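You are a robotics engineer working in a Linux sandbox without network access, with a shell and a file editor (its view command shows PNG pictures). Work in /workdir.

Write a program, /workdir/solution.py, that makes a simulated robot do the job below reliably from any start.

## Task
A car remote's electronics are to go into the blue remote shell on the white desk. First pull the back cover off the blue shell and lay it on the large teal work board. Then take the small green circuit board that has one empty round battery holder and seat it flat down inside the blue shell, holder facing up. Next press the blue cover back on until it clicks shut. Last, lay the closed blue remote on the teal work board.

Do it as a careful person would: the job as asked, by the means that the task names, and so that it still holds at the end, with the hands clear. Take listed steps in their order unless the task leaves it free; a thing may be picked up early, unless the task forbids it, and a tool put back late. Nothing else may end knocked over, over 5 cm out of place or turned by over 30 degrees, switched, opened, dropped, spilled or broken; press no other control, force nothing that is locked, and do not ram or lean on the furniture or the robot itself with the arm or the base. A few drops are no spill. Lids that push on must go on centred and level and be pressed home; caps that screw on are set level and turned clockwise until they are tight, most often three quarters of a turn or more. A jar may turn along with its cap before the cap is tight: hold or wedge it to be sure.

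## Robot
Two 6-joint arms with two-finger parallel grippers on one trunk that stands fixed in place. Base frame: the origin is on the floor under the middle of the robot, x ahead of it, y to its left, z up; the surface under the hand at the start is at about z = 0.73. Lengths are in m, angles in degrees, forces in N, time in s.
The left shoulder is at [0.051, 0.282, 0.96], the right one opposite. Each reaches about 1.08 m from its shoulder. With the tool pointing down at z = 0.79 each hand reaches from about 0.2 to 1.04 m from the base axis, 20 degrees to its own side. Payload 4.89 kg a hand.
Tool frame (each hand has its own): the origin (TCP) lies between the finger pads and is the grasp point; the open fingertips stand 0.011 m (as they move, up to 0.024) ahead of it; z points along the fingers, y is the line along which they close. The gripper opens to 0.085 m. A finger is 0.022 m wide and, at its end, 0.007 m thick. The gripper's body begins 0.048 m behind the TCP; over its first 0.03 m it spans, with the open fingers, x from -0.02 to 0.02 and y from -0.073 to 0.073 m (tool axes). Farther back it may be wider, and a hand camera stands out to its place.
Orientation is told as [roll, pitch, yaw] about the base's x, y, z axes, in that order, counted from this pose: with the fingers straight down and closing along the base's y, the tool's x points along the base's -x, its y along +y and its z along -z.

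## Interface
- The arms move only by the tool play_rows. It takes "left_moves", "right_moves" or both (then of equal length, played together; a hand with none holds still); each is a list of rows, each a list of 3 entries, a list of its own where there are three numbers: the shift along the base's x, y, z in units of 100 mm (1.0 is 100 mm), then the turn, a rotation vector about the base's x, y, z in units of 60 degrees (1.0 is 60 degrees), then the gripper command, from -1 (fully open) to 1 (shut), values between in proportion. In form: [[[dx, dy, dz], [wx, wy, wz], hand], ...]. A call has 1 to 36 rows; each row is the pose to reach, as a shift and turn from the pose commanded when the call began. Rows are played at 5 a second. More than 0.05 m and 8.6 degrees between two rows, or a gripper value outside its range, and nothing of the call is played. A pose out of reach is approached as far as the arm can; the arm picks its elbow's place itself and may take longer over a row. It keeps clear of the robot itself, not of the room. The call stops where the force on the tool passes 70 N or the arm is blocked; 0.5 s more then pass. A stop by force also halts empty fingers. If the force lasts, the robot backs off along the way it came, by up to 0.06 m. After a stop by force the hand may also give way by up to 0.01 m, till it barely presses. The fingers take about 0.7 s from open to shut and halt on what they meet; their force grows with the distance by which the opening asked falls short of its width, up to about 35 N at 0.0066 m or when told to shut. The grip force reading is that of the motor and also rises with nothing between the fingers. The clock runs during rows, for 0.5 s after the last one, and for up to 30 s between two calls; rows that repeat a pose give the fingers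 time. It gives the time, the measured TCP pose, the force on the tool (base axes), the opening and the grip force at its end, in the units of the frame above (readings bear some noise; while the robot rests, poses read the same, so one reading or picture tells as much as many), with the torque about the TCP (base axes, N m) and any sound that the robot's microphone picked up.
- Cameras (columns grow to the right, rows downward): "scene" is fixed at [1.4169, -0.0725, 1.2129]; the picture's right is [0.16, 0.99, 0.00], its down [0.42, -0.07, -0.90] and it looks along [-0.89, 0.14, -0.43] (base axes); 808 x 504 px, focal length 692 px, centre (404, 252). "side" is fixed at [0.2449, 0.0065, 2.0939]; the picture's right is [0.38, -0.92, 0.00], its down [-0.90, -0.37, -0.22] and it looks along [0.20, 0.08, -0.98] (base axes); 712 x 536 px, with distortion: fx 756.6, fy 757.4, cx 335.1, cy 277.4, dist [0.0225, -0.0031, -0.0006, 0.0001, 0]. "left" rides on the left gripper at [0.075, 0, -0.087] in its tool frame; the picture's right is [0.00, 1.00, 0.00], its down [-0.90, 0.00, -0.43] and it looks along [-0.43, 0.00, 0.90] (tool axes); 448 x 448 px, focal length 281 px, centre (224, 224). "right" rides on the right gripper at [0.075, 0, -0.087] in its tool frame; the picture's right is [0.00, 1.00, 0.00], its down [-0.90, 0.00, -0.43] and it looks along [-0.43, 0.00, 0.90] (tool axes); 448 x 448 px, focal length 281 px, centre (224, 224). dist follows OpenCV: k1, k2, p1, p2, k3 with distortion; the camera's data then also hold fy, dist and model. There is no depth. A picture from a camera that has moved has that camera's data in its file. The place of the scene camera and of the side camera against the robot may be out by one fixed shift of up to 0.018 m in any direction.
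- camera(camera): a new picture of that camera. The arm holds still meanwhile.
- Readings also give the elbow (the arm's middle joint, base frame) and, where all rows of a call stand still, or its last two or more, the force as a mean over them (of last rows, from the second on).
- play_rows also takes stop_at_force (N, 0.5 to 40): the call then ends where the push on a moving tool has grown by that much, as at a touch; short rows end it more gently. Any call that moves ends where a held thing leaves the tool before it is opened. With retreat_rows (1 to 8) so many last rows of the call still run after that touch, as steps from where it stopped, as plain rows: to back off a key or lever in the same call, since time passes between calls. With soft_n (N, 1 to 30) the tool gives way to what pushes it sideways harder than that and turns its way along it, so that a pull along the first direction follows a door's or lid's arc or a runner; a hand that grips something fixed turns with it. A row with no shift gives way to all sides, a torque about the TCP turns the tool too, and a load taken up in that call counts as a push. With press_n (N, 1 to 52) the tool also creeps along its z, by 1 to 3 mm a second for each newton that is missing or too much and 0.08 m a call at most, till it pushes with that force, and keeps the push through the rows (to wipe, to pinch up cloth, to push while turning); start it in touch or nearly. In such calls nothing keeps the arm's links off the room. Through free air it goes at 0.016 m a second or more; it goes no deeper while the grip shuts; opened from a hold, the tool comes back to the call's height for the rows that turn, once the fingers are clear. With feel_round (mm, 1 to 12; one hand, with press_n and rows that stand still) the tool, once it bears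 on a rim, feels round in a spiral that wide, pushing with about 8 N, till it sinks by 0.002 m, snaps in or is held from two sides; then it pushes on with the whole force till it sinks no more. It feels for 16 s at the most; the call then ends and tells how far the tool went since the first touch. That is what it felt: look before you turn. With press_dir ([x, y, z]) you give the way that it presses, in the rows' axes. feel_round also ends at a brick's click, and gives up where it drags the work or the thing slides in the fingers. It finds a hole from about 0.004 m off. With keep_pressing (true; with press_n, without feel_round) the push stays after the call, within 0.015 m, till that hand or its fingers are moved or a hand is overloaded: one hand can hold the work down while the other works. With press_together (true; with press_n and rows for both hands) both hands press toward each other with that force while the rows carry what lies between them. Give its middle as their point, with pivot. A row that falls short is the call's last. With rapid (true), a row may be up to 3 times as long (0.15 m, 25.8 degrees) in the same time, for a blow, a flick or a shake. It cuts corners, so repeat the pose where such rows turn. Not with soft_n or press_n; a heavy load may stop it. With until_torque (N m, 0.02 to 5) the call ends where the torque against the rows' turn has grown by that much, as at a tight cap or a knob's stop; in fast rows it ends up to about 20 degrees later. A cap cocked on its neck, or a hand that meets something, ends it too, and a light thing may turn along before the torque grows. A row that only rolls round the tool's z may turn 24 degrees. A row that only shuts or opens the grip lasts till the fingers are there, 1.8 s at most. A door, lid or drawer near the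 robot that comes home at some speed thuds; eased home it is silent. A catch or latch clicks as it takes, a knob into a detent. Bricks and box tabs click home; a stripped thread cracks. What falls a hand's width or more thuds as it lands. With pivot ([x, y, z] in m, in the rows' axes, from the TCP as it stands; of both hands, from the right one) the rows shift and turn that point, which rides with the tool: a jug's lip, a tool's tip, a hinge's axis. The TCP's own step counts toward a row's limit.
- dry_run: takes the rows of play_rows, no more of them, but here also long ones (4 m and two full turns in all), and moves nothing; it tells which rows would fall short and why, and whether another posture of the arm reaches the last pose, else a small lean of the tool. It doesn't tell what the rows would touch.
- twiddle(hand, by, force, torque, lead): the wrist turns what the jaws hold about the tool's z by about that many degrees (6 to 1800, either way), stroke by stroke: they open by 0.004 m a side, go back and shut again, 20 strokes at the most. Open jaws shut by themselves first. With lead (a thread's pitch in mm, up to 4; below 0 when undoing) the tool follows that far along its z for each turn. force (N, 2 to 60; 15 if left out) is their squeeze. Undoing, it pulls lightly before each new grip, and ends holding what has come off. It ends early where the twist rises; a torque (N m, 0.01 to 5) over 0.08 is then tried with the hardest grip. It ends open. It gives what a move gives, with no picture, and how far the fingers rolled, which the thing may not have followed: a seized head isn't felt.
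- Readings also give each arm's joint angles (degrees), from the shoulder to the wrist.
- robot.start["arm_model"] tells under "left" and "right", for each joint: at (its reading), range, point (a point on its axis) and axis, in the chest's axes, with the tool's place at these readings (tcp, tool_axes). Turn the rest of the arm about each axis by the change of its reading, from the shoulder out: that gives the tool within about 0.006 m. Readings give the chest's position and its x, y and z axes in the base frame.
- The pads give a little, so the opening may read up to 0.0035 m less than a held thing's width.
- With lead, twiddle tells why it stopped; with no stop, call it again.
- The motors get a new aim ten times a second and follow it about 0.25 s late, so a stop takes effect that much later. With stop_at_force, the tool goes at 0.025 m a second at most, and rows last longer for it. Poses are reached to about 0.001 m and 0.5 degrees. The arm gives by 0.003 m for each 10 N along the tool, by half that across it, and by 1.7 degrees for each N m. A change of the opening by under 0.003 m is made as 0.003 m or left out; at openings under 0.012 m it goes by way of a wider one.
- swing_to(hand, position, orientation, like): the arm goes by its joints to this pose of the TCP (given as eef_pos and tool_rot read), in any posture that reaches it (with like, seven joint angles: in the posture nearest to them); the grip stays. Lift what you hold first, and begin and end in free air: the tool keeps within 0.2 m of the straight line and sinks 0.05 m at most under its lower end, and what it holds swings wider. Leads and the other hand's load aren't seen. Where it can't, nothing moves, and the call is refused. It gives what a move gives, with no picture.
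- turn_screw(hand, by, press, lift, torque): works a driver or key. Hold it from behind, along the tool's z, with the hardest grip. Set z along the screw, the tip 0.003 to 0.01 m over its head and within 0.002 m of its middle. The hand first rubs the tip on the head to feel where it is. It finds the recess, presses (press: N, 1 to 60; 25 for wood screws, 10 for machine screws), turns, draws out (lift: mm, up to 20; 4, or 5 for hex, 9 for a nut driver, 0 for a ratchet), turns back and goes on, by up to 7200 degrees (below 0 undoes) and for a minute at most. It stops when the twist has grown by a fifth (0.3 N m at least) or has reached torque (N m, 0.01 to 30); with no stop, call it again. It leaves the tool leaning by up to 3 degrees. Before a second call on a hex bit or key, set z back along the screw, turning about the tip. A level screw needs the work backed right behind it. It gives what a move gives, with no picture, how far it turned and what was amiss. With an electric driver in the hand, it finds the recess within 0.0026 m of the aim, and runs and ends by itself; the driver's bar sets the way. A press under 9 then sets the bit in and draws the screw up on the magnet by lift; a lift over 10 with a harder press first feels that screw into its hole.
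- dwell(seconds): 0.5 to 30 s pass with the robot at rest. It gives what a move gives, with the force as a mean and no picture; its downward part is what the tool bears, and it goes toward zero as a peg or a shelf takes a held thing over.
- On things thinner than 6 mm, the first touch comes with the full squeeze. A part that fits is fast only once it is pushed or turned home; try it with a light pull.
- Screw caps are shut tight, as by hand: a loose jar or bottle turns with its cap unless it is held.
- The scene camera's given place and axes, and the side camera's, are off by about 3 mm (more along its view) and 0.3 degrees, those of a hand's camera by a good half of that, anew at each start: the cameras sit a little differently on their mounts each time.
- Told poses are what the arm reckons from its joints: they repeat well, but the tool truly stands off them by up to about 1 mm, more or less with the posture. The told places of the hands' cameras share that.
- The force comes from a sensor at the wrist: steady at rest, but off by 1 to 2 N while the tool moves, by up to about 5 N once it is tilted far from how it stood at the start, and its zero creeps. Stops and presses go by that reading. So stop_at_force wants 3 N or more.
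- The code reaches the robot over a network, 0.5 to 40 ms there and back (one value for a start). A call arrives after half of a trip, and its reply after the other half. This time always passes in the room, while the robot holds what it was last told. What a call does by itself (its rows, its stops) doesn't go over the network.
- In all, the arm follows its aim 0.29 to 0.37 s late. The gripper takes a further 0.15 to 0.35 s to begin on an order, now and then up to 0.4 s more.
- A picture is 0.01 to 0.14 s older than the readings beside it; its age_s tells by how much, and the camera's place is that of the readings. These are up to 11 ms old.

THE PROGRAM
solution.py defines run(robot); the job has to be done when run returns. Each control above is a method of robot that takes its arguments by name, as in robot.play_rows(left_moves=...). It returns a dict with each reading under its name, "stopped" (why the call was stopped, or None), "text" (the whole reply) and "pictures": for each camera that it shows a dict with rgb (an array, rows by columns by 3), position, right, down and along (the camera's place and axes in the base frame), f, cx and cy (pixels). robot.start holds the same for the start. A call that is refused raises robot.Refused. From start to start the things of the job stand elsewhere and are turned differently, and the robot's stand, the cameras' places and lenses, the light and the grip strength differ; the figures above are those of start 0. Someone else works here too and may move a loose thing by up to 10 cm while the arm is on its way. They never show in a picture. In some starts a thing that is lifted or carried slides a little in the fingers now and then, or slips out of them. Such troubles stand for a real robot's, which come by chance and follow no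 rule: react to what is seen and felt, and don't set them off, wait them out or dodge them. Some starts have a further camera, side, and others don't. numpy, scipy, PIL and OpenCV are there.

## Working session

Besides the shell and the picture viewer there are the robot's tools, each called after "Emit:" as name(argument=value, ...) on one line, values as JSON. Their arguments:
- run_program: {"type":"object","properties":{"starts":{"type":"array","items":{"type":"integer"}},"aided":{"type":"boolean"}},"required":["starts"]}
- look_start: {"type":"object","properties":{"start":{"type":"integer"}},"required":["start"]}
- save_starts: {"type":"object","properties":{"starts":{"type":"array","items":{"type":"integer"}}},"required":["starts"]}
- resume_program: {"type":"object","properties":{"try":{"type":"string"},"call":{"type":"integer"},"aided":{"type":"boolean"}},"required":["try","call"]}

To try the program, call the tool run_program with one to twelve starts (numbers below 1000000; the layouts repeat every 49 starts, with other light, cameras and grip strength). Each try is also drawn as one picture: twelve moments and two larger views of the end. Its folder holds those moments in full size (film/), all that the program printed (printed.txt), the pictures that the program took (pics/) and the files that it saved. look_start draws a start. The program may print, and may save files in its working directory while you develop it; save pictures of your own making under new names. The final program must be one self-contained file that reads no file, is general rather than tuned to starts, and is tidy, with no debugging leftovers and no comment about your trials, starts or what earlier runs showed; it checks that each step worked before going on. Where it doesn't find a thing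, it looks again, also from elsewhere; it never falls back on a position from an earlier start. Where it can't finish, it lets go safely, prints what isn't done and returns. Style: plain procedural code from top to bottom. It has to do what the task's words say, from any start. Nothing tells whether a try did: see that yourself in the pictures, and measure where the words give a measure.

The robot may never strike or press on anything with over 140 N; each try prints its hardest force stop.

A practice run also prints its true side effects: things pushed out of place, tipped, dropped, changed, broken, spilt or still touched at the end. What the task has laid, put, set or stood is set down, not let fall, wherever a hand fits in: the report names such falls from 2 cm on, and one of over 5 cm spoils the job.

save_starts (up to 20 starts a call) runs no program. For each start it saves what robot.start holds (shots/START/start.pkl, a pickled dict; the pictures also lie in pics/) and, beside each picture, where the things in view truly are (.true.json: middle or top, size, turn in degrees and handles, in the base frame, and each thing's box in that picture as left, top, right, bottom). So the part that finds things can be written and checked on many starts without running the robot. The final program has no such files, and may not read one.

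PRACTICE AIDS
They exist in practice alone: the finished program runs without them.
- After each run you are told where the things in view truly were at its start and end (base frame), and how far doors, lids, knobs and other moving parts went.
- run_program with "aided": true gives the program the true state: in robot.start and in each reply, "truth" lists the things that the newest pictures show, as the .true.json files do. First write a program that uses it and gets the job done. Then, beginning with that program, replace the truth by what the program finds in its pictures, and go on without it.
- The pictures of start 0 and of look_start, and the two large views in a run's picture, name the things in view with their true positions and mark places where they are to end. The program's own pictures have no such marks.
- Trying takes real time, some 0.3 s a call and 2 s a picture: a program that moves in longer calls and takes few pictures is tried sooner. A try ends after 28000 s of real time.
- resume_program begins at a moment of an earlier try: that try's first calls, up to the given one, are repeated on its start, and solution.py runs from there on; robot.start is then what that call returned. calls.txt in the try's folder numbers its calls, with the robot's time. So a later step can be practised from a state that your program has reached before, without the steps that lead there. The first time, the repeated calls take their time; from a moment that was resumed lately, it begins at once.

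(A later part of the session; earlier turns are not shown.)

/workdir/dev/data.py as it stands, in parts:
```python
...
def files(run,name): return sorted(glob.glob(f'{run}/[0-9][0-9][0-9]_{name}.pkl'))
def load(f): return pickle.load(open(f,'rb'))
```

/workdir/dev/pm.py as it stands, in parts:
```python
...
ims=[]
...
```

```bash
cd /workdir/dev; cat collect.py; echo ------; cat t1.py; echo -----; cat data.py
```

```text
import numpy as np, cv2, pickle
from scipy.spatial.transform import Rotation
DOWN = np.diag([-1.0, 1.0, -1.0])
S = {}
def axes(yaw, pitch=0.0, roll=0.0):
    return Rotation.from_euler('xyz', [roll, pitch, yaw], degrees=True).as_matrix() @ DOWN
def wrap(a): return (a + 180.0) % 360.0 - 180.0
def heading(yaw): return np.array([np.cos(np.radians(yaw)), np.sin(np.radians(yaw)), 0.0])
def tcp(h): return np.array(S['r'][h + '_eef_pos'])
def angles(h):
    roll, pitch, yaw = S['r'][h + '_tool_rot']
    return np.array([S['yaw'][h] + wrap(yaw - S['yaw'][h]), pitch, roll])
def width(h): return S['r'][h + '_gripper_width']
def play(h, rows, **kw):
    S['r'] = S['robot'].play_rows(**{h + '_moves': rows}, **kw)
    S['yaw'][h] = angles(h)[0]
    S['heard'] += [l for l in S['r']['text'].split('\n') if l.startswith('heard')]
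    if S['r']['stopped'] and 'changed by as much' not in S['r']['stopped']: print('   STOP', h, S['r']['stopped'][:200], tcp(h))
    return S['r']
def move(h, p=None, yaw=None, pitch=None, step=0.04, rest=2, **kw):
    while True:
        p0, a0 = tcp(h), angles(h)
        dp = np.zeros(3) if p is None else np.array(p) - p0
        da = np.zeros(3) if yaw is None else np.array([yaw, pitch or 0.0, 0.0]) - a0
        n = int(max(1, np.ceil(np.linalg.norm(dp) / step), np.ceil(np.linalg.norm(da) / 8.0)))
        m = min(n, 20 if np.linalg.norm(da) > 160 else 36 - rest)
        rows = []
        for k in list(range(1, m + 1)) + [m] * (rest if m == n else 0):
            turn = Rotation.from_matrix(axes(*(a0 + da * k / n)) @ axes(*a0).T).as_rotvec(degrees=True)
            rows.append([(dp * k / n * 10).tolist(), (turn / 60).tolist(), S['grip'][h]])
        r = play(h, rows, **kw)
        if m == n or r['stopped']: return r
def grip(h, w):
    S['grip'][h] = float(np.clip(1 - 2 * w / 0.085, -1, 1))
    return play(h, [[[0, 0, 0], [0, 0, 0], S['grip'][h]]] * 5)
def tip(w): return np.interp(w, [0, 0.02, 0.032, 0.04, 0.05, 0.06, 0.085], [0.0239, 0.0241, 0.0233, 0.0223, 0.0205, 0.0187, 0.0108])
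def touch(h, d): return move(h, tcp(h) - [0, 0, d], step=0.001, rest=0, stop_at_force=3)
def yaw_in(h, p, yaw):
    side = 1 if h == 'left' else -1
    dx, dy = p[0] - 0.06, p[1] - side * 0.42
    mid = np.degrees(np.arctan2(dy, dx) + side * np.arcsin(0.134 / np.hypot(dx, dy)))
    return mid + np.clip(wrap(yaw - mid), -170, 170)
def snap(cam, name):
    r = S['robot'].camera(camera=cam)
    S['truth'] = {t['name']: t for t in r['truth']}
    S['n'] += 1
    pickle.dump({'pic': r['pictures'][cam], 'hand': cam, 'r': {k: v for k, v in S['r'].items() if k not in ('pictures', 'truth')}, 'truth': r['truth']}, open('%03d_%s.pkl' % (S['n'], name), 'wb'))
NAMES = {'cover': 'remote back cover', 'pcb': "grey remote's circuit board", 'shell': 'new remote shell'}
def true(part, live=False):
    T = {t['name']: t for t in S['r']['truth']} if live else S['truth']
    t = T.get(NAMES[part])
    if t is None: return None
    c = np.array(t['centre'])
    if part == 'shell':
        c[:2] = T["blue remote's front shell"]['top'][:2] if "blue remote's front shell" in T else c[:2] + 0.007 * heading(t['yaw'])[:2]
    return c, t['yaw'], t['tilt'], t['foot_top_z']
def say(tag, h, *parts):
    r = S['r']
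    print('%6.1f %s %s' % (r['time_s'], tag, h[0]), r[h + '_eef_pos'], r[h + '_tool_rot'], 'F', r.get(h + '_mean force', r[h + '_contact_force']), 'w', width(h), r[h + '_finger_force'], S['heard'], *[(p, true(p, True)) for p in parts])
    S['heard'] = []
def view(h, c, yaw, ahead, side, z):
    yaw = yaw_in(h, c, yaw)
    p = c + (0.075 - ahead) * heading(yaw) + side * heading(yaw + 90); p[2] = z
    move(h, p, yaw)
def ring(h, part, name, base, z):
    c, y = true(part)[:2]
    y0 = yaw_in(h, c, y + base)
    for yaw in sorted(yaw_in(h, c, y0 + d) for d in (90, 180, -90)) + [y0]:
        for ahead, side in [(0.03, 0), (0.08, 0)] + ([(0.04, 0.05), (0.04, -0.05)] if yaw == y0 else []):
            view(h, c, yaw, ahead, side, z); snap(h, name)
def park(h):
    p = tcp(h); p[2] = max(p[2], 0.86); move(h, p, rest=0)
    move(h, [0.52, 0.22 if h == 'left' else -0.32, 0.98], 0.0, rest=0)
def take_cover(name):
    L = 'left'
    for i in range(3):
        c, y, _, ft = true('cover'); g = c + 0.010 * heading(y); g[2] = ft[1] + 0.045
        move(L, g, yaw_in(L, g, y - 180)); snap(L, name)
        if np.abs(true('cover')[0] - c).max() < 0.002: break
        print('MOVED cover', c, true('cover'))
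    grip(L, 0.0)
    move(L, [c[0], c[1], ft[1] + 0.029]); touch(L, 0.01); say('cover top', L, 'cover')
    top = tcp(L)[2] - tip(0)
    move(L, [g[0], g[1], top + 0.028], rest=0); grip(L, 0.055)
    move(L, [g[0], g[1], top - 0.0055 + tip(0.04)], step=0.005); snap(L, name + '_open')
    grip(L, 0.0); say('cover gripped', L, 'cover'); snap(L, name + '_gripped')
    return top
def board_spot(near, avoid=None):
    T = S['all']; b = T['work board']; best = None
    for x in np.arange(0.42, 0.78, 0.01):
        for y in np.arange(-0.1, 0.4, 0.01):
            d = np.array([x, y, 0]) - b['centre']
            room = min(0.23 - abs(d @ heading(b['yaw'])), 0.175 - abs(d @ heading(b['yaw'] + 90)))
            for t in S['bags']:
                room = min(room, -cv2.pointPolygonTest(cv2.convexHull(np.float32(t['corners'])[:, :2].copy()), (x, y), True) - (0.04 if t['top_z'] > 0.76 else 0))
            sc = min(room, 0.065) * 10 - np.hypot(x - near[0], y - near[1])
            if best is None or sc > best[0]: best = (sc, x, y, room)
    return np.array([best[1], best[2], 0.742])
def run(robot):
    np.set_printoptions(precision=4, suppress=True)
    L, R = 'left', 'right'
    S.update(robot=robot, r=robot.start, n=0, yaw={L: 0.0, R: 0.0}, grip={L: -1.0, R: -1.0}, heard=[])
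    S['all'] = {t['name']: t for t in robot.start['truth']}
    move(L, [0.55, 0.30, 1.03], 0.0, rest=0)
    move(R, [0.62, -0.15, 1.0], 0.0, 15); snap(R, 'survey'); S['all'].update(S['truth'])
    move(R, [0.62, -0.15, 1.0], 90, 15); snap(R, 'survey'); S['all'].update(S['truth'])
    park(R)
    move(L, [0.60, 0.10, 1.0], 0.0, 15); snap(L, 'survey'); S['all'].update(S['truth'])
    S['bags'] = [t for t in S['r']['truth'] + robot.start['truth'] if 'corners' in t]
    move(L, [0.60, -0.05, 1.0], 0.0, 15); snap(L, 'survey'); S['all'].update(S['truth'])
    c, y = true('cover')[:2]
    view(L, c, y - 180, 0.05, 0, 0.86); snap(L, 'remote_high')
    ring(L, 'cover', 'remote', -180, 0.795)
    top = take_cover('remote')
    c, y = true('cover')[:2]; home = (c.copy(), y)
    az = -55.0; u = heading(az)
    M = c - 0.010 * u; M[2] = tcp(L)[2] + 0.04
    move(L, tcp(L) + [0, 0, 0.04], step=0.01, rest=0); move(L, M, az); snap(L, 'remote_held'); say('up', L, 'cover', 'shell')
    A = axes(az, 65); corner = 0.0223 * A[:, 2] + 0.011 * A[:, 0]
    bottom = top - 0.0157 + 0.04
    rng = np.random.default_rng(int(abs(robot.start['left_eef_pos'][0]) * 1e4)); ez, ex = rng.choice([-0.0015, 0, 0.0015]), rng.choice([-0.003, 0, 0.003]); print('offsets', ez, ex)
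    g = np.array([M[0], M[1], bottom + 0.005 + ez]) + (0.005 + ex) * u - corner
    grip(R, 0.06)
    move(R, g - 0.09 * A[:, 2] + [0, 0, 0.06], az, 65, rest=0); move(R, g - 0.05 * A[:, 2], az, 65); snap(R, 'remote_lean')
    move(R, g, az, 65, step=0.01); move(R, g, az, 65); snap(R, 'remote_lean_in'); say('in', R); grip(R, 0.0); say('shell gripped', R, 'shell')
    for k in range(1, 13):
        r = play(L, [[[0, 0, 0.01 * j], [0, 0, 0], 1.0] for j in (1, 2, 3, 3, 3)])
        done = 'pop' in r['text']; say('pull', L)
        if done or r['stopped']: break
    say('pulled', R, 'cover', 'shell')
    if not done: snap(L, 'fail'); snap(R, 'fail'); return
    spot = board_spot(c); print('spot', spot)
    move(L, M + [0, 0, 0.015], rest=0)
    B = spot - 0.01 * heading(0); B[2] = 0.742 + 0.0017 + 0.0223 + 0.015
    v = (B - M) * [1, 1, 0]; v /= np.linalg.norm(v)
    move(L, M + [0, 0, 0.015] + 0.07 * v, step=0.02, rest=0)
    move(L, B, 0.0, step=0.02); snap(L, 'cover_held'); say('over board', L, 'cover'); snap(R, 'shell_lean')
    move(L, B - [0, 0, 0.01], rest=0); touch(L, 0.012); say('cover down', L, 'cover')
    grip(L, 0.055); move(L, B + [0, 0, 0.03]); snap(L, 'cover')
    c, y = true('shell', True)[:2] if true('shell', True) else (M + 0.01 * u, az + 180)
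    H = M - 0.011 * u; H[2] = M[2] + 0.03
    move(L, H, az); snap(L, 'shell_in_right')
    H[2] = bottom + 0.0012 + 0.0223
    move(L, H, az, step=0.01); snap(L, 'shell_in_right'); grip(L, 0.0); say('take', L, 'shell')
    grip(R, 0.06); move(R, g - 0.08 * A[:, 2], az, 65, step=0.02, rest=0)
    move(R, g - 0.09 * A[:, 2] + [0, 0, 0.08], az, 65, rest=0); park(R)
    c, y = home
    P = c + 0.021 * heading(y); P[2] = H[2] - 0.02
    move(L, P, wrap(y - 180), step=0.02); snap(L, 'shell_held')
    move(L, P - [0, 0, 0.015], rest=0); touch(L, 0.012); say('shell down', L, 'shell')
    grip(L, 0.055); move(L, P + [0, 0, 0.03]); snap(L, 'shell'); park(L)
    grip(R, 0.085)
    move(R, [0.62, -0.15, 1.0], 0.0, 15); snap(R, 'survey2')
    c, y = true('shell')[:2]; view(R, c, y, 0.05, 0, 0.86); snap(R, 'shell_high')
    ring(R, 'shell', 'shell', 0, 0.795)
    move(R, [0.62, -0.15, 1.0], 0.0, 15); snap(R, 'survey2')
    c, y = true('pcb')[:2]; view(R, c, y, 0.05, 0, 0.86); snap(R, 'pcb_high')
    ring(R, 'pcb', 'pcb', 0, 0.79)
    for i in range(3):
        c, y, _, ft = true('pcb'); g = c + 0.015 * heading(y); g[2] = 0.785
        move(R, g, yaw_in(R, g, y)); snap(R, 'pcb')
        if np.abs(true('pcb')[0] - c).max() < 0.002: break
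    for i in range(3):
        c, y, _, ft = true('pcb'); g = c + 0.015 * heading(y)
        grip(R, 0.028); g[2] = ft[1] + 0.027; move(R, g); move(R, g); touch(R, 0.01); say('pcb face', R, 'pcb')
        snap(R, 'pcb_open'); grip(R, 0.0); say('pcb gripped', R, 'pcb'); snap(R, 'pcb_gripped'); g = tcp(R)
        if width(R) > 0.02: break
        move(R, g + [0, 0, 0.01])
    move(R, g + [0, 0, 0.025], step=0.005); snap(R, 'pcb_held'); say('pcb up', R, 'pcb')
    c, y = home; yaw = yaw_in(R, c, y)
    P = c + 0.05 * heading(y) + 0.05 * heading(y + 90); P[2] = tcp(R)[2]
    move(R, P, yaw, step=0.02); snap(R, 'pcb_beside'); say('beside', R, 'pcb')
    c, y = true('shell')[:2]; yaw = yaw_in(R, c, y)
    P = c + 0.015 * heading(y); P[2] = 0.7675; move(R, P + [0, 0, 0.01], yaw, step=0.02); move(R, P, yaw); snap(R, 'pcb_over')
    for i in range(2):
        pc, py = true('pcb', True)[:2]; P[:2] = tcp(R)[:2] + (c - pc)[:2]; yaw = angles(R)[0] + wrap(y - py); move(R, P, yaw)
    snap(R, 'pcb_over')
    touch(R, 0.012); say('rim', R, 'pcb', 'shell'); grip(R, 0.033); say('dropped', R, 'pcb', 'shell')
    move(R, P + [0, 0, 0.025]); snap(R, 'filled'); park(R)
    grip(L, 0.085)
    view(L, c, y - 180, 0.05, 0, 0.86); snap(L, 'filled_high')
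    ring(L, 'shell', 'filled', -180, 0.795); shell = true('shell')
    view(L, spot, 0, 0.05, 0, 0.87); snap(L, 'cover_high')
    if true('cover') is None: move(L, [0.60, 0.10, 1.0], 0.0, 15); snap(L, 'survey3')
    ring(L, 'cover', 'cover', -180, 0.825)
    take_cover('cover')
    move(L, tcp(L) + [0, 0, 0.018], step=0.006); snap(L, 'cover_held')
    c, y = shell[:2]; yaw = yaw_in(L, c, y - 180)
    P = c + 0.035 * heading(yaw) + 0.055 * heading(yaw + 90); P[2] = tcp(L)[2]
    move(L, P, yaw, step=0.02); snap(L, 'cover_beside'); say('beside', L, 'cover')
    c, y = true('shell')[:2]; yaw = yaw_in(L, c, y - 180)
    P = c + 0.010 * heading(y); P[2] = 0.770; move(L, P + [0, 0, 0.012], yaw, step=0.02); move(L, P, yaw); snap(L, 'cover_over')
    for i in range(2):
        pc, py = true('cover', True)[:2]; P[:2] = tcp(L)[:2] + (c - pc)[:2]; yaw = angles(L)[0] + wrap(y - py); move(L, P, yaw)
    touch(L, 0.012); say('cover on', L, 'cover', 'shell'); grip(L, 0.055)
    move(L, P + [0, 0, 0.02]); snap(L, 'loose'); grip(L, 0.0)
    move(L, [c[0], c[1], 0.776]); touch(L, 0.012); say('top', L, 'cover')
    for f in range(8, 53, 4):
        r = play(L, [[[0, 0, 0], [0, 0, 0], 1.0]] * 5, press_n=f)
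        if 'heard' in r['text']: say('press %d' % f, L)
        if 'snap' in r['text']: break
    play(L, [[[0, 0, 0.03 * k], [0, 0, 0], 1.0] for k in range(1, 13)]); grip(L, 0.085); snap(L, 'closed')
    take_cover('closed')
    move(L, tcp(L) + [0, 0, 0.03], step=0.006); snap(L, 'remote_held'); say('up', L, 'cover', 'shell')
    B[2] = tcp(L)[2]; move(L, B, 0.0, step=0.02); snap(L, 'remote_held')
    move(L, B - [0, 0, 0.012], rest=0); touch(L, 0.015); say('down', L, 'cover', 'shell'); grip(L, 0.055)
    move(L, B + [0, 0, 0.02]); snap(L, 'final'); park(L)
------
import sys,time; sys.path.insert(0,'/workdir/dev')
import src; from src import *
from data import RUNS,files,load,true
np.set_printoptions(precision=2,suppress=True,linewidth=200)
W={}
def pic(run,d):
    h=d['hand']
    if (run,h) not in W: W[run,h]=desk_white(load(files(run,'survey')[0 if h=='right' else 2])['pic']['rgb'].astype(np.float32))
    return develop(d['pic'],W[run,h],np.zeros(3))
def trial(p,part,z=DESK+0.002):
    out=[]
    rivals=[n for n in MODELS if COLOUR[n]==COLOUR[part]]
    for place in likely_places(p,part,z):
        out.append([(*fit([p],n,place+[0,0,0,t],0.005),n) for n in rivals for t in (0,180)])
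    return out
if __name__=='__main__':
  names=sys.argv[1].split(','); parts=sys.argv[2].split(','); idx=[int(a) for a in sys.argv[3].split(',')] if len(sys.argv)>3 else None
  t0=time.time(); n=0
  for part in parts:
   for name in names:
    good=[];bad=[];flip=[];err=[]
    for run in RUNS:
        fs=files(run,name)
        for i,f in enumerate(fs):
            if idx and i not in idx: continue
            d=load(f); p=pic(run,d); t=true(d,part); n+=1
            res=trial(p,part); best=0
            for c in res:
                pose,share,nm=max(c,key=lambda r:r[1])
                hit=t is not None and np.linalg.norm(pose[:2]-t[0][:2])<0.012 and abs(wrap(pose[3]-t[1]))<6
                if nm==part and hit and not best: best=share; err.append([*(pose[:2]-t[0][:2])*1e3,pose[2]*1e3-730,wrap(pose[3]-t[1])]); flip.append(sorted(r[1] for r in c)[-2])
                elif nm==part and not hit:
                    bad.append(share)
                    if share>0.55: print('   false',f[-28:],part,'%.2f'%share,pose,t and t[:2])
            if t is not None:
                good.append(best)
                if best<0.7: print('   weak',f[-28:],part,'%.2f'%best,project(p,t[0]).round(),[['%.2f'%r[1] for r in c] for c in res][:2])
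    print(part,name,'n',len(good),'share',np.percentile(good,[0,10,50]),'second max %.2f'%max(flip+[0]),'false max %.2f'%max(bad+[0]),'err',np.mean(err,0),np.std(err,0))
  print((time.time()-t0)/n)
-----
import pickle, glob, numpy as np, re
NAMES = {'cover': 'remote back cover', 'pcb': "grey remote's circuit board", 'shell': 'new remote shell'}
def heading(yaw): return np.array([np.cos(np.radians(yaw)), np.sin(np.radians(yaw)), 0.0])
def true(d,part):
    T={t['name']:t for t in d['truth']}; t=T.get(NAMES[part])
    if t is None: return None
    c=np.array(t['centre'],float)
    if part=='shell': c[:2]=T["blue remote's front shell"]['top'][:2] if "blue remote's front shell" in T else c[:2]+0.007*heading(t['yaw'])[:2]
    return c,t['yaw'],t['tilt'],t['foot_top_z']
RUNS=sorted(glob.glob('/workdir/runs/01[67]_start*'),key=lambda r:int(r.split('start')[1]))
def files(run,name): return sorted(glob.glob(f'{run}/[0-9][0-9][0-9]_{name}.pkl'))
def load(f): return pickle.load(open(f,'rb'))
```

View /workdir/start0/pics/000_scene.png

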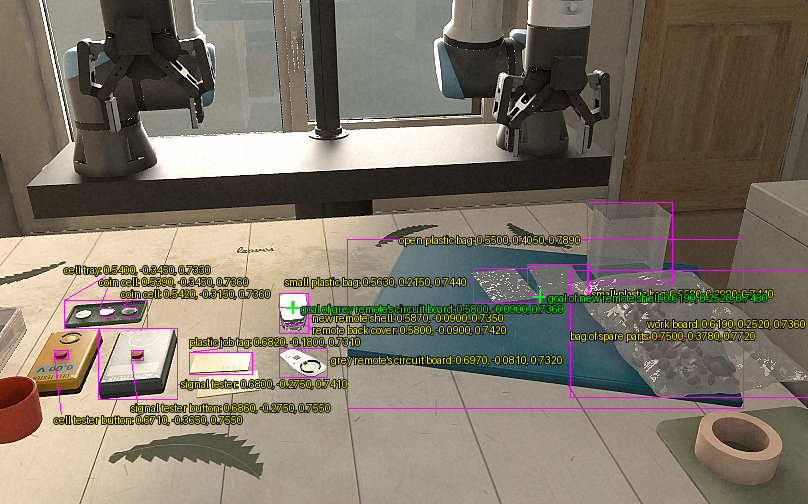

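```bash
cd /workdir; ls runs; ls runs/017_start12 | head -120 | tr '\n' ' '; cat dev/mont.py; cat dev/crops.py; cat runs/017_start12/printed.txt | cut -c1-260
```

```text
004_start0
005_start0
006_start0
007_start0
008_start0
009_start0
010_start0
011_start0
012_start0
013_start0
014_start0
015_start0
016_start0
016_start3
017_start1
017_start12
017_start17
017_start2
017_start21
017_start33
017_start37
017_start40
017_start45
017_start5
018_start0
019_start0
001_survey.pkl 002_survey.pkl 003_survey.pkl 004_survey.pkl 005_remote_high.pkl 006_remote.pkl 007_remote.pkl 008_remote.pkl 009_remote.pkl 010_remote.pkl 011_remote.pkl 012_remote.pkl 013_remote.pkl 014_remote.pkl 015_remote.pkl 016_remote.pkl 017_remote_open.pkl 018_remote_gripped.pkl 019_remote_held.pkl 020_remote_lean.pkl 021_remote_lean_in.pkl 022_cover_held.pkl 023_shell_lean.pkl 024_cover.pkl 025_shell_in_right.pkl 026_shell_in_right.pkl 027_shell_held.pkl 028_shell.pkl 029_survey2.pkl 030_shell_high.pkl 031_shell.pkl 032_shell.pkl 033_shell.pkl 034_shell.pkl 035_shell.pkl 036_shell.pkl 037_shell.pkl 038_shell.pkl 039_shell.pkl 040_shell.pkl 041_survey2.pkl 042_pcb_high.pkl 043_pcb.pkl 044_pcb.pkl 045_pcb.pkl 046_pcb.pkl 047_pcb.pkl 048_pcb.pkl 049_pcb.pkl 050_pcb.pkl 051_pcb.pkl 052_pcb.pkl 053_pcb.pkl 054_pcb_open.pkl 055_pcb_gripped.pkl 056_pcb_held.pkl 057_pcb_beside.pkl 058_pcb_over.pkl 059_pcb_over.pkl 060_filled.pkl 061_filled_high.pkl 062_filled.pkl 063_filled.pkl 064_filled.pkl 065_filled.pkl 066_filled.pkl 067_filled.pkl 068_filled.pkl 069_filled.pkl 070_filled.pkl 071_filled.pkl 072_cover_high.pkl 073_cover.pkl 074_cover.pkl 075_cover.pkl 076_cover.pkl 077_cover.pkl 078_cover.pkl 079_cover.pkl 080_cover.pkl 081_cover.pkl 082_cover.pkl 083_cover.pkl 084_cover_open.pkl 085_cover_gripped.pkl 086_cover_held.pkl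 087_cover_beside.pkl 088_cover_over.pkl 089_loose.pkl 090_closed.pkl 091_closed.pkl 092_closed_open.pkl 093_closed_gripped.pkl 094_remote_held.pkl 095_remote_held.pkl 096_final.pkl calls.txt film film.png pics printed.txt solution.py import pickle, numpy as np, cv2, sys
cam=sys.argv[1]; ss=[int(a) for a in sys.argv[4:]]; nc=int(sys.argv[2]); sc=float(sys.argv[3])
ims=[]
for s in ss:
    st=pickle.load(open(f'shots/{s}/start.pkl','rb'))
    im=np.array(st['pictures'][cam]['rgb']).astype(np.uint8)
    im=cv2.resize(im,None,fx=sc,fy=sc,interpolation=cv2.INTER_AREA)
    cv2.putText(im,str(s),(5,20),0,0.7,(255,0,0),2)
    ims.append(im)
h=max(i.shape[0] for i in ims); w=max(i.shape[1] for i in ims)
nr=(len(ims)+nc-1)//nc
M=np.zeros((nr*h,nc*w,3),np.uint8)
for k,i in enumerate(ims): M[k//nc*h:k//nc*h+i.shape[0],k%nc*w:k%nc*w+i.shape[1]]=i
cv2.imwrite('dev/m_'+cam+'.png',M[...,::-1])
import sys,cv2; sys.path.insert(0,'/workdir/dev')
from data import *; from ortho import project
out,name,part=sys.argv[1:4]; idx=[int(a) for a in sys.argv[4].split(',')]; sc=float(sys.argv[5]); W,H=int(sys.argv[6]),int(sys.argv[7]); nc=int(sys.argv[8])
ims=[]
for i in idx:
  for run in RUNS:
    fs=files(run,name)
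    im=np.zeros((H,W,3),np.uint8)
    if len(fs)>max(i,-i-1):
        d=load(fs[i]); t=true(d,part)
        if t is not None:
            u=project(d['pic'],t[0]); im=cv2.getRectSubPix(np.ascontiguousarray(d['pic']['rgb']),(W,H),tuple(np.clip(u,0,447)))
    im=cv2.resize(im,None,fx=sc,fy=sc,interpolation=cv2.INTER_CUBIC); cv2.putText(im,run.split('start')[1],(3,15),0,0.5,(255,0,0),1); ims.append(im)
while len(ims)%nc: ims.append(ims[0]*0)
cv2.imwrite(out,np.vstack([np.hstack(ims[k:k+nc]) for k in range(0,len(ims),nc)])[...,::-1])
  54.1 cover top l [0.5799, -0.14, 0.7697] [0.0, 0.2, -0.3] F [-0.2, -0.2, 1.1] w 0.0 19.8 [] ('cover', (array([ 0.58 , -0.14 ,  0.742]), -180.0, 0, [0.739, 0.746]))
  61.2 cover gripped l [0.5699, -0.1399, 0.7626] [0.0, 0.2, -0.3] F [-0.26, -0.1, 0.08] w 0.0396 29.7 [] ('cover', (array([ 0.58 , -0.14 ,  0.742]), 180.0, 0, [0.739, 0.746]))
  65.3 up l [0.5743, -0.1319, 0.8026] [0.1, 0.0, -54.7] F [-0.14, -0.18, -0.51] w 0.0396 29.6 [] ('cover', (array([ 0.58 , -0.14 ,  0.783]), 125.0, 0, [0.779, 0.786])) ('shell', (array([ 0.58 , -0.14 ,  0.775]), 125.0, 0, [0.771, 0.779]))
offsets 0.0 0.0
  75.2 in r [0.5917, -0.1564, 0.7747] [-0.1, 65.0, -55.4] F [1.85, -0.47, 0.82] w 0.06 0.1 []
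  77.5 shell gripped r [0.5914, -0.1568, 0.7747] [-0.2, 65.0, -55.5] F [1.18, -1.11, 0.94] w 0.0396 29.4 [] ('shell', (array([ 0.58 , -0.141,  0.775]), 126.0, 0, [0.77, 0.779]))
  79.2 pull l [0.5745, -0.132, 0.804] [0.2, 0.1, -54.7] F [1.47, -0.39, -5.78] w 0.0396 29.9 []
  80.8 pull l [0.5746, -0.1319, 0.8053] [0.3, 0.1, -54.7] F [2.12, -0.93, -12.03] w 0.0396 29.9 []
  82.5 pull l [0.5745, -0.1319, 0.8117] [0.1, -0.1, -54.7] F [-0.1, 0.04, -0.45] w 0.0396 29.3 ['heard: pop']
  82.5 pulled r [0.5917, -0.1562, 0.7739] [-0.2, 65.0, -55.5] F [1.55, -0.33, 0.4] w 0.0396 29.8 [] ('cover', (array([ 0.58 , -0.14 ,  0.792]), 125.0, 0, [0.788, 0.795])) ('shell', (array([ 0.58 , -0.14 ,  0.774]), 126.0, 0, [0.77, 0.778]))
spot [ 0.58  -0.02   0.742]
  87.3 over board l [0.57, -0.02, 0.7808] [0.0, -0.1, -0.3] F [-0.04, -0.19, 0.0] w 0.0396 29.3 [] ('cover', (array([ 0.58 , -0.02 ,  0.761]), 180.0, 0, [0.757, 0.764]))
  90.5 cover down l [0.57, -0.0201, 0.7654] [0.0, -0.1, -0.3] F [0.2, 0.1, 0.4] w 0.0396 29.8 [] ('cover', (array([ 0.58 , -0.02 ,  0.745]), 180.0, 0, [0.742, 0.749]))
 100.7 take l [0.5685, -0.1227, 0.7941] [-0.2, -0.2, -54.9] F [-0.13, -0.31, 0.13] w 0.0393 30.4 [] ('shell', (array([ 0.58 , -0.14 ,  0.774]), 125.0, 0, [0.77, 0.778]))
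 115.0 shell down l [0.5592, -0.1392, 0.7548] [-0.1, -0.1, 0.1] F [-0.6, 0.0, 1.5] w 0.0393 29.3 [] ('shell', (array([ 0.58 , -0.139,  0.735]), -180.0, 0, [0.73, 0.739]))
 209.9 pcb face r [0.5527, -0.1935, 0.7547] [0.0, 0.4, 163.9] F [-0.4, 0.3, 1.1] w 0.0281 0.1 [] ('pcb', (array([ 0.567, -0.197,  0.732]), 164.0, 0, [0.73, 0.734]))
 212.0 pcb gripped r [0.5527, -0.1935, 0.7551] [0.0, 0.4, 163.9] F [0.11, 0.29, 1.86] w 0.0248 29.7 [] ('pcb', (array([ 0.567, -0.197,  0.732]), 164.0, 0, [0.73, 0.734]))
 214.3 pcb up r [0.5525, -0.1933, 0.7795] [0.0, 0.4, 163.9] F [-0.39, -0.03, 0.02] w 0.0248 29.9 [] ('pcb', (array([ 0.567, -0.197,  0.756]), 164.0, 0, [0.754, 0.758]))
 216.0 beside r [0.5298, -0.1898, 0.7799] [0.1, 0.0, 179.7] F [-0.06, 0.08, 0.22] w 0.0248 29.8 [] ('pcb', (array([ 0.545, -0.19 ,  0.756]), -180.0, 1, [0.754, 0.759]))
 224.0 rim r [0.5657, -0.1395, 0.7628] [-0.1, -0.3, -179.2] F [-0.9, 0.3, 2.1] w 0.0248 30.2 [] ('pcb', (array([ 0.58 , -0.139,  0.739]), -179.0, 1, [0.737, 0.742])) ('shell', (array([ 0.58 , -0.139,  0.735]), -179.0, 0, [0.73, 0.739]))
 226.0 dropped r [0.5657, -0.1395, 0.7622] [-0.1, -0.3, -179.2] F [-0.63, 0.09, 1.46] w 0.0328 0.1 [] ('pcb', (array([ 0.58 , -0.139,  0.738]), -179.0, 0, [0.736, 0.74])) ('shell', (array([ 0.58 , -0.139,  0.735]), -179.0, 0, [0.73, 0.739]))
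 306.6 cover top l [0.5798, -0.0198, 0.7729] [0.2, -0.1, 0.3] F [0.0, -0.2, 0.7] w 0.0 24.5 [] ('cover', (array([ 0.58 , -0.02 ,  0.745]), 180.0, 0, [0.742, 0.749]))
 313.9 cover gripped l [0.5701, -0.0202, 0.7662] [0.2, -0.1, 0.3] F [-0.05, -0.39, 0.38] w 0.0396 30.0 [] ('cover', (array([ 0.58 , -0.02 ,  0.745]), 180.0, 0, [0.742, 0.749]))
 317.6 beside l [0.6139, -0.0837, 0.7836] [0.2, 0.0, 0.8] F [-0.12, -0.35, -0.18] w 0.0396 29.8 [] ('cover', (array([ 0.624, -0.083,  0.763]), -180.0, 0, [0.759, 0.766]))
 325.5 cover on l [0.5708, -0.1392, 0.7652] [0.2, -0.1, 2.9] F [-0.1, -0.5, 1.1] w 0.0396 29.3 [] ('cover', (array([ 0.581, -0.139,  0.743]), -179.0, 1, [0.74, 0.747])) ('shell', (array([ 0.58 , -0.139,  0.734]), -179.0, 1, [0.73, 0.739]))
 335.5 top l [0.5801, -0.1391, 0.7711] [0.2, -0.1, 2.9] F [-0.1, 0.1, 2.0] w 0.0 19.6 [] ('cover', (array([ 0.58 , -0.139,  0.743]), -179.0, 0, [0.74, 0.747]))
 340.5 press 16 l [0.5799, -0.139, 0.7689] [0.0, -0.1, 2.9] F [-3.34, 0.24, 14.67] w 0.0 20.2 ['heard: snap']
 353.7 cover top l [0.5797, -0.139, 0.7698] [0.2, 0.3, 0.9] F [-0.5, -0.1, 1.5] w 0.0 20.7 [] ('cover', (array([ 0.58 , -0.139,  0.742]), -179.0, 0, [0.739, 0.746]))
 360.6 cover gripped l [0.5695, -0.1396, 0.7629] [0.2, 0.3, 0.9] F [0.06, -0.42, 0.08] w 0.0396 29.6 [] ('cover', (array([ 0.58 , -0.139,  0.742]), -179.0, 0, [0.739, 0.746]))
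 362.9 up l [0.5703, -0.1394, 0.7931] [0.2, 0.3, 0.9] F [-0.35, -0.29, -0.49] w 0.0396 29.9 [] ('cover', (array([ 0.581, -0.139,  0.773]), -179.0, 0, [0.769, 0.776])) ('shell', (array([ 0.581, -0.139,  0.765]), -179.0, 0, [0.761, 0.769]))
 368.7 down l [0.57, -0.0197, 0.775] [-0.2, 0.0, 0.0] F [0.1, -0.3, 1.6] w 0.0396 29.9 [] ('cover', (array([ 0.581, -0.02 ,  0.754]), 180.0, 0, [0.751, 0.758])) ('shell', (array([ 0.581, -0.02 ,  0.747]), 180.0, 0, [0.742, 0.751]))
```

```bash
cd /workdir/dev; cat pm.py; cat > mm.py <<'E'
import sys,cv2,glob,pickle,numpy as np
# mm.py out scale ncol files...
out,sc,nc=sys.argv[1],float(sys.argv[2]),int(sys.argv[3]); ims=[]
for f in sys.argv[4:]:
    im=pickle.load(open(f,'rb'))['pic']['rgb'] if f.endswith('pkl') else cv2.imread(f)[...,::-1]
    im=cv2.resize(np.ascontiguousarray(im).astype(np.uint8),(int(448*sc),int(448*sc)),interpolation=cv2.INTER_AREA)
    cv2.putText(im,f.split('/')[-1][:-4],(3,15),0,0.5,(255,0,0),1); ims.append(im)
while len(ims)%nc: ims.append(ims[0]*0)
cv2.imwrite(out,np.vstack([np.hstack(ims[k:k+nc]) for k in range(0,len(ims),nc)])[...,::-1])
E
R=../runs/017_start12; python3 mm.py v.png 0.8 4 $R/001_* $R/004_* $R/012_* $R/013_* $R/018_* $R/027_* $R/055_* $R/057_* $R/059_* $R/060_* $R/087_* $R/088_*
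```

```text
import pickle, numpy as np, cv2, sys
# pm.py out ncol scale x0,y0,x1,y1 files...
out=sys.argv[1]; nc=int(sys.argv[2]); sc=float(sys.argv[3]); b=[int(a) for a in sys.argv[4].split(',')]
ims=[]
for f in sys.argv[5:]:
    im=pickle.load(open(f,'rb'))['pic']['rgb'] if f.endswith('pkl') else cv2.imread(f)[...,::-1]
    im=np.ascontiguousarray(im[b[1]:b[3],b[0]:b[2]])
    im=cv2.resize(im,None,fx=sc,fy=sc,interpolation=cv2.INTER_CUBIC if sc>1 else cv2.INTER_AREA)
    cv2.putText(im,f.replace('runs/','').replace('/pics','')[-32:],(5,15),0,0.5,(255,0,0),1)
    ims.append(im)
h=max(i.shape[0] for i in ims); w=max(i.shape[1] for i in ims)
nr=(len(ims)+nc-1)//nc
M=np.zeros((nr*h,nc*w,3),np.uint8)
for k,i in enumerate(ims): M[k//nc*h:k//nc*h+i.shape[0],k%nc*w:k%nc*w+i.shape[1]]=i
cv2.imwrite(out,M[...,::-1])
```

View /workdir/dev/v.png

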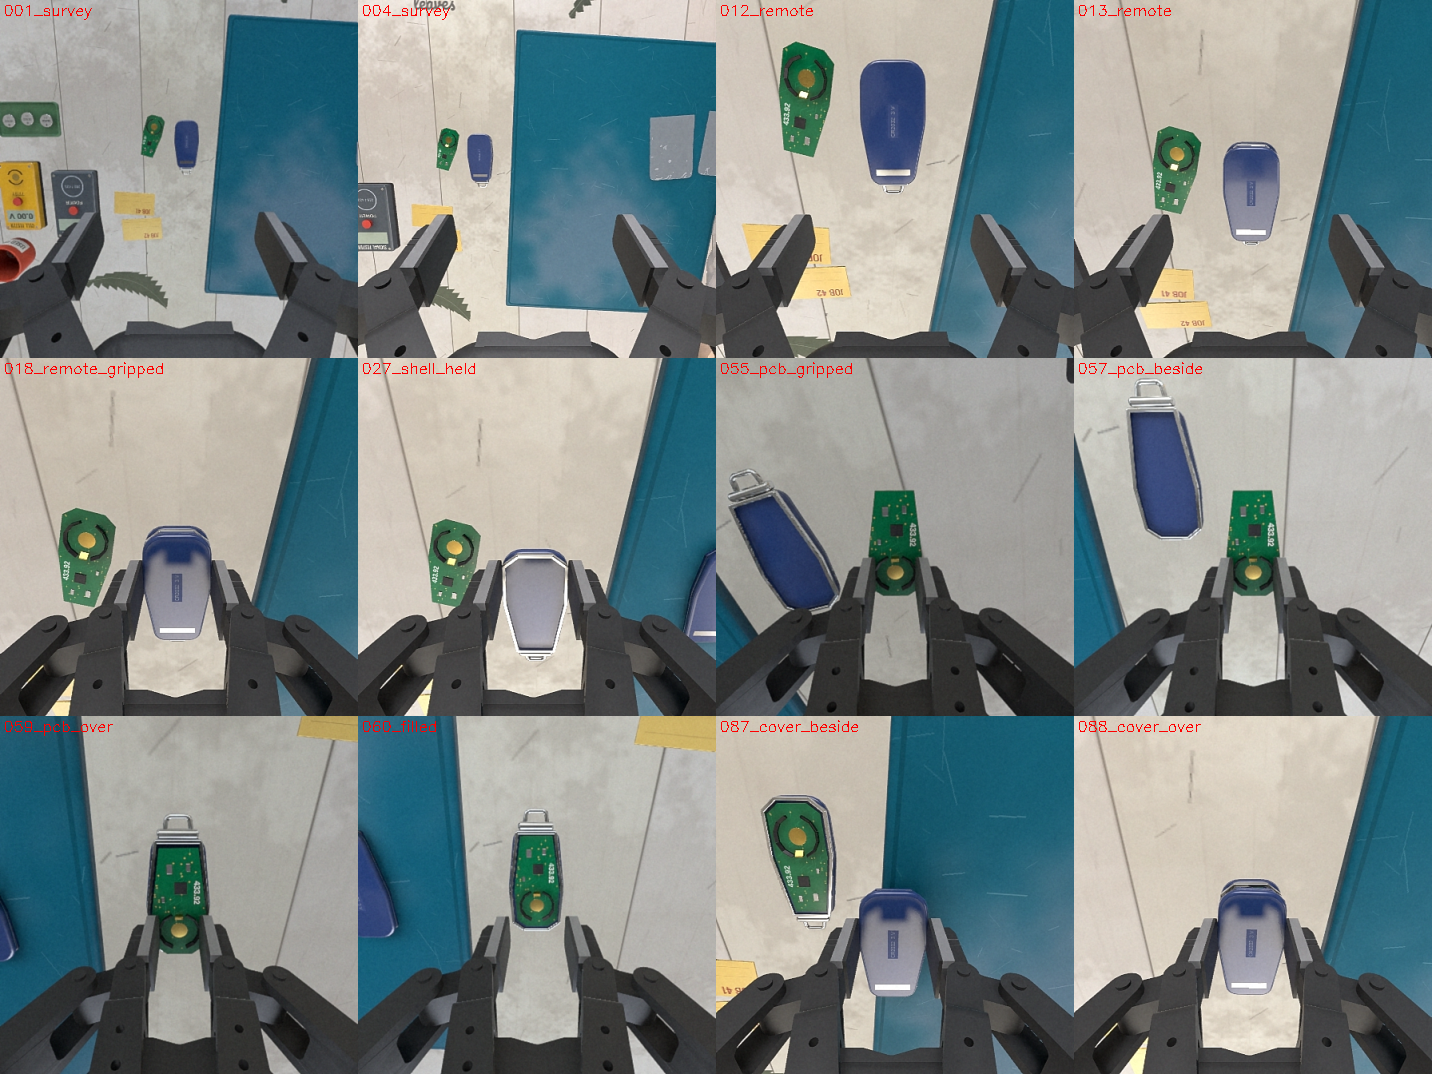

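```bash
cd /workdir/dev; export OMP_NUM_THREADS=1; (python3 t1.py remote,cover cover 0,1,6,7 > /tmp/a.txt; python3 t1.py remote_high,cover_high,final,closed,loose cover >> /tmp/a.txt) & (python3 t1.py shell shell 0,1,2,7,8,9,10 > /tmp/b.txt; python3 t1.py survey2,shell_high,pcb_beside shell >> /tmp/b.txt; python3 t1.py pcb pcb 0,1,6,7 >> /tmp/b.txt); wait; cut -c1-230 /tmp/a.txt; cut -c1-230 /tmp/b.txt
```

```text
   weak s/017_start21/013_remote.pkl cover 0.41 [223. 243.] [['0.41', '0.13', '0.21', '0.34'], ['0.10', '0.09', '0.10', '0.08']]
   weak s/017_start40/013_remote.pkl cover 0.50 [223. 244.] [['0.50', '0.21', '0.14', '0.23'], ['0.11', '0.08', '0.04', '0.14']]
cover remote n 48 share [0.41 0.87 0.98] second max 0.54 false max 0.28 err [-0.95  0.15  1.65 -0.08] [2.69 1.33 3.61 0.16]
   weak ns/017_start45/024_cover.pkl cover 0.34 [135. 278.] [['0.34', '0.14', '0.18', '0.21'], ['0.06', '0.08', '0.14', '0.10']]
cover cover n 48 share [0.34 0.92 0.98] second max 0.56 false max 0.25 err [ 0.15 -0.13  3.7   0.17] [1.49 1.51 2.66 0.26]
0.2946961720784505
cover remote_high n 12 share [0.95 0.95 0.98] second max 0.59 false max 0.26 err [-0.85  0.34  1.61 -0.01] [1.38 1.55 2.36 0.14]
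cover cover_high n 12 share [0.96 0.99 1.  ] second max 0.74 false max 0.25 err [-0.3   0.3   3.52  0.13] [1.4  1.56 2.17 0.24]
   weak uns/016_start0/096_final.pkl cover 0.00 [225. 248.] [['0.26', '0.09', '0.30', '0.24'], ['0.05', '0.05', '0.03', '0.03']]
   weak uns/017_start1/096_final.pkl cover 0.00 [223. 246.] [['0.24', '0.12', '0.27', '0.23'], ['0.05', '0.05', '0.02', '0.07']]
   false uns/016_start3/096_final.pkl cover 0.60 [ 0.52  0.14  0.74 -0.  ] (array([0.53, 0.14, 0.75]), 180.0)
   weak uns/016_start3/096_final.pkl cover 0.00 [221. 248.] [['0.60', '0.15', '0.09', '0.14'], ['0.07', '0.07', '0.01', '0.02']]
   false uns/017_start5/096_final.pkl cover 0.61 [  0.54   0.08   0.74 361.16] (array([0.55, 0.08, 0.75]), 180.0)
   weak uns/017_start5/096_final.pkl cover 0.33 [223. 248.] [['0.08', '0.61', '0.24', '0.07'], ['0.07', '0.06', '0.08', '0.03']]
   false ns/017_start12/096_final.pkl cover 0.68 [  0.57  -0.02   0.74 359.84] (array([ 0.58, -0.02,  0.75]), 180.0)
   weak ns/017_start12/096_final.pkl cover 0.00 [224. 249.] [['0.14', '0.68', '0.31', '0.12'], ['0.06', '0.08', '0.06', '0.03']]
   weak ns/017_start21/096_final.pkl cover 0.00 [221. 249.] [['0.07', '0.17', '0.10', '0.09'], ['0.06', '0.05', '0.07', '0.06']]
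   weak ns/017_start33/096_final.pkl cover 0.00 [224. 246.] [['0.17', '0.13', '0.36', '0.31'], ['0.07', '0.06', '0.08', '0.07']]
cover final n 12 share [0.   0.   0.17] second max 0.38 false max 0.68 err [-0.7  -0.08  8.92 -0.05] [1.8  1.56 5.72 0.23]
   weak s/017_start40/090_closed.pkl cover 0.00 [478. 271.] []
cover closed n 24 share [0.   0.78 0.89] second max 0.52 false max 0.46 err [-2.76  0.21  3.8   0.04] [3.76 1.16 4.75 0.45]
   weak ns/017_start40/089_loose.pkl cover 0.00 [714. 312.] []
cover loose n 12 share [0.   0.71 0.86] second max 0.52 false max 0.45 err [-3.38  0.41  5.3  -0.17] [4.21 1.21 4.83 0.47]
0.2892526189486186
   weak uns/017_start2/031_shell.pkl shell 0.00 [230. -57.] []
   weak uns/017_start2/038_shell.pkl shell 0.57 [ 83. 233.] [['0.20', '0.20', '0.57', '0.41'], ['0.09', '0.07', '0.24', '0.21']]
   weak uns/017_start2/039_shell.pkl shell 0.00 [-28. 167.] [['0.09', '0.07', '0.20', '0.22']]
   weak ns/017_start33/040_shell.pkl shell 0.37 [448. 159.] [['0.13', '0.22', '0.11', '0.20'], ['0.10', '0.23', '0.37', '0.08']]
   weak ns/017_start40/028_shell.pkl shell 0.67 [224. 252.] [['0.34', '0.26', '0.67', '0.39'], ['0.13', '0.09', '0.31', '0.19']]
shell shell n 84 share [0.   0.91 1.  ] second max 0.56 false max 0.43 err [-0.01 -0.26 -1.46 -0.09] [1.81 1.63 2.65 0.38]
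0.29760144438062397
shell survey2 n 24 share [0.99 1.   1.  ] second max 0.67 false max 0.43 err [ 0.33  0.85 -4.55 -0.1 ] [1.35 1.39 3.81 0.43]
shell shell_high n 12 share [0.96 0.98 1.  ] second max 0.57 false max 0.40 err [-0.27 -0.38 -1.86 -0.05] [1.31 1.44 3.36 0.32]
   weak 17_start1/057_pcb_beside.pkl shell 0.00 [257. 327.] [['0.18', '0.11', '0.19', '0.16'], ['0.07', '0.11', '0.17', '0.18']]
   weak 17_start2/057_pcb_beside.pkl shell 0.00 [-69. 142.] []
shell pcb_beside n 12 share [0.   0.08 1.  ] second max 0.49 false max 0.39 err [-0.34 -1.13 -0.97 -0.  ] [1.28 1.07 1.8  0.29]
0.46760619183381397
   false /runs/016_start0/043_pcb.pkl pcb 0.59 [  0.72  -0.06   0.73 216.39] (array([ 0.7 , -0.08,  0.73]), 37.0)
   false /runs/017_start1/043_pcb.pkl pcb 0.61 [  0.66  -0.15   0.73 196.59] (array([ 0.63, -0.16,  0.73]), 21.0)
   weak /runs/017_start1/050_pcb.pkl pcb 0.50 [222. 241.] [['0.50', '0.23'], ['0.24', '0.09']]
   false /runs/017_start2/043_pcb.pkl pcb 0.59 [  0.65  -0.12   0.73 322.56] (array([ 0.67, -0.14,  0.73]), 146.0)
   false /runs/017_start2/044_pcb.pkl pcb 0.62 [  0.65  -0.12   0.73 322.53] (array([ 0.67, -0.14,  0.73]), 146.0)
   false /runs/017_start2/049_pcb.pkl pcb 0.60 [  0.65  -0.12   0.73 323.17] (array([ 0.67, -0.14,  0.73]), 146.0)
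   false /runs/017_start2/050_pcb.pkl pcb 0.62 [  0.65  -0.13   0.73 329.73] (array([ 0.67, -0.14,  0.73]), 146.0)
   false /runs/016_start3/043_pcb.pkl pcb 0.59 [ 0.54 -0.1   0.73  1.09] (array([ 0.57, -0.1 ,  0.73]), -175.0)
   false /runs/016_start3/044_pcb.pkl pcb 0.60 [ 0.54 -0.1   0.73  2.9 ] (array([ 0.57, -0.1 ,  0.73]), -175.0)
   false /runs/016_start3/050_pcb.pkl pcb 0.63 [ 0.54 -0.1   0.73  4.53] (array([ 0.57, -0.1 ,  0.73]), -175.0)
   false /runs/017_start5/044_pcb.pkl pcb 0.56 [  0.53  -0.15   0.72 260.04] (array([ 0.52, -0.18,  0.73]), -91.0)
   false /runs/017_start5/050_pcb.pkl pcb 0.62 [ 0.52 -0.21  0.74 85.2 ] (array([ 0.52, -0.18,  0.73]), -91.0)
   false runs/017_start12/043_pcb.pkl pcb 0.61 [  0.54  -0.19   0.73 341.53] (array([ 0.57, -0.2 ,  0.73]), 164.0)
   false runs/017_start12/050_pcb.pkl pcb 0.62 [  0.54  -0.19   0.73 340.92] (array([ 0.57, -0.2 ,  0.73]), 164.0)
   false runs/017_start17/043_pcb.pkl pcb 0.61 [ 0.85 -0.32  0.73 98.67] (array([ 0.85, -0.29,  0.73]), -78.0)
   false runs/017_start17/050_pcb.pkl pcb 0.62 [  0.85  -0.32   0.73 104.66] (array([ 0.85, -0.29,  0.73]), -78.0)
   false runs/017_start21/050_pcb.pkl pcb 0.62 [  0.56  -0.22   0.73 253.98] (array([ 0.55, -0.25,  0.73]), 71.0)
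   false runs/017_start33/043_pcb.pkl pcb 0.60 [  0.46  -0.07   0.73 247.86] (array([ 0.45, -0.1 ,  0.73]), 70.0)
   false runs/017_start33/044_pcb.pkl pcb 0.61 [  0.46  -0.07   0.73 248.4 ] (array([ 0.45, -0.1 ,  0.73]), 70.0)
   false runs/017_start33/050_pcb.pkl pcb 0.63 [  0.46  -0.07   0.73 252.45] (array([ 0.45, -0.1 ,  0.73]), 70.0)
   false runs/017_start37/050_pcb.pkl pcb 0.63 [ 0.83 -0.2   0.73 56.75] (array([ 0.85, -0.17,  0.73]), -120.0)
   weak runs/017_start40/050_pcb.pkl pcb 0.50 [223. 239.] [['0.50', '0.27'], ['0.15', '0.15']]
   false runs/017_start45/043_pcb.pkl pcb 0.59 [  0.77  -0.15   0.74 289.75] (array([ 0.78, -0.18,  0.73]), 112.0)
   false runs/017_start45/044_pcb.pkl pcb 0.58 [  0.78  -0.15   0.74 286.66] (array([ 0.78, -0.18,  0.73]), 112.0)
   false runs/017_start45/050_pcb.pkl pcb 0.61 [  0.77  -0.15   0.73 296.04] (array([ 0.78, -0.18,  0.73]), 112.0)
pcb pcb n 48 share [0.5  0.97 1.  ] second max 0.63 false max 0.63 err [ 0.23  0.02 -2.62  0.03] [1.48 1.56 1.76 0.35]
0.2229116459687551
```

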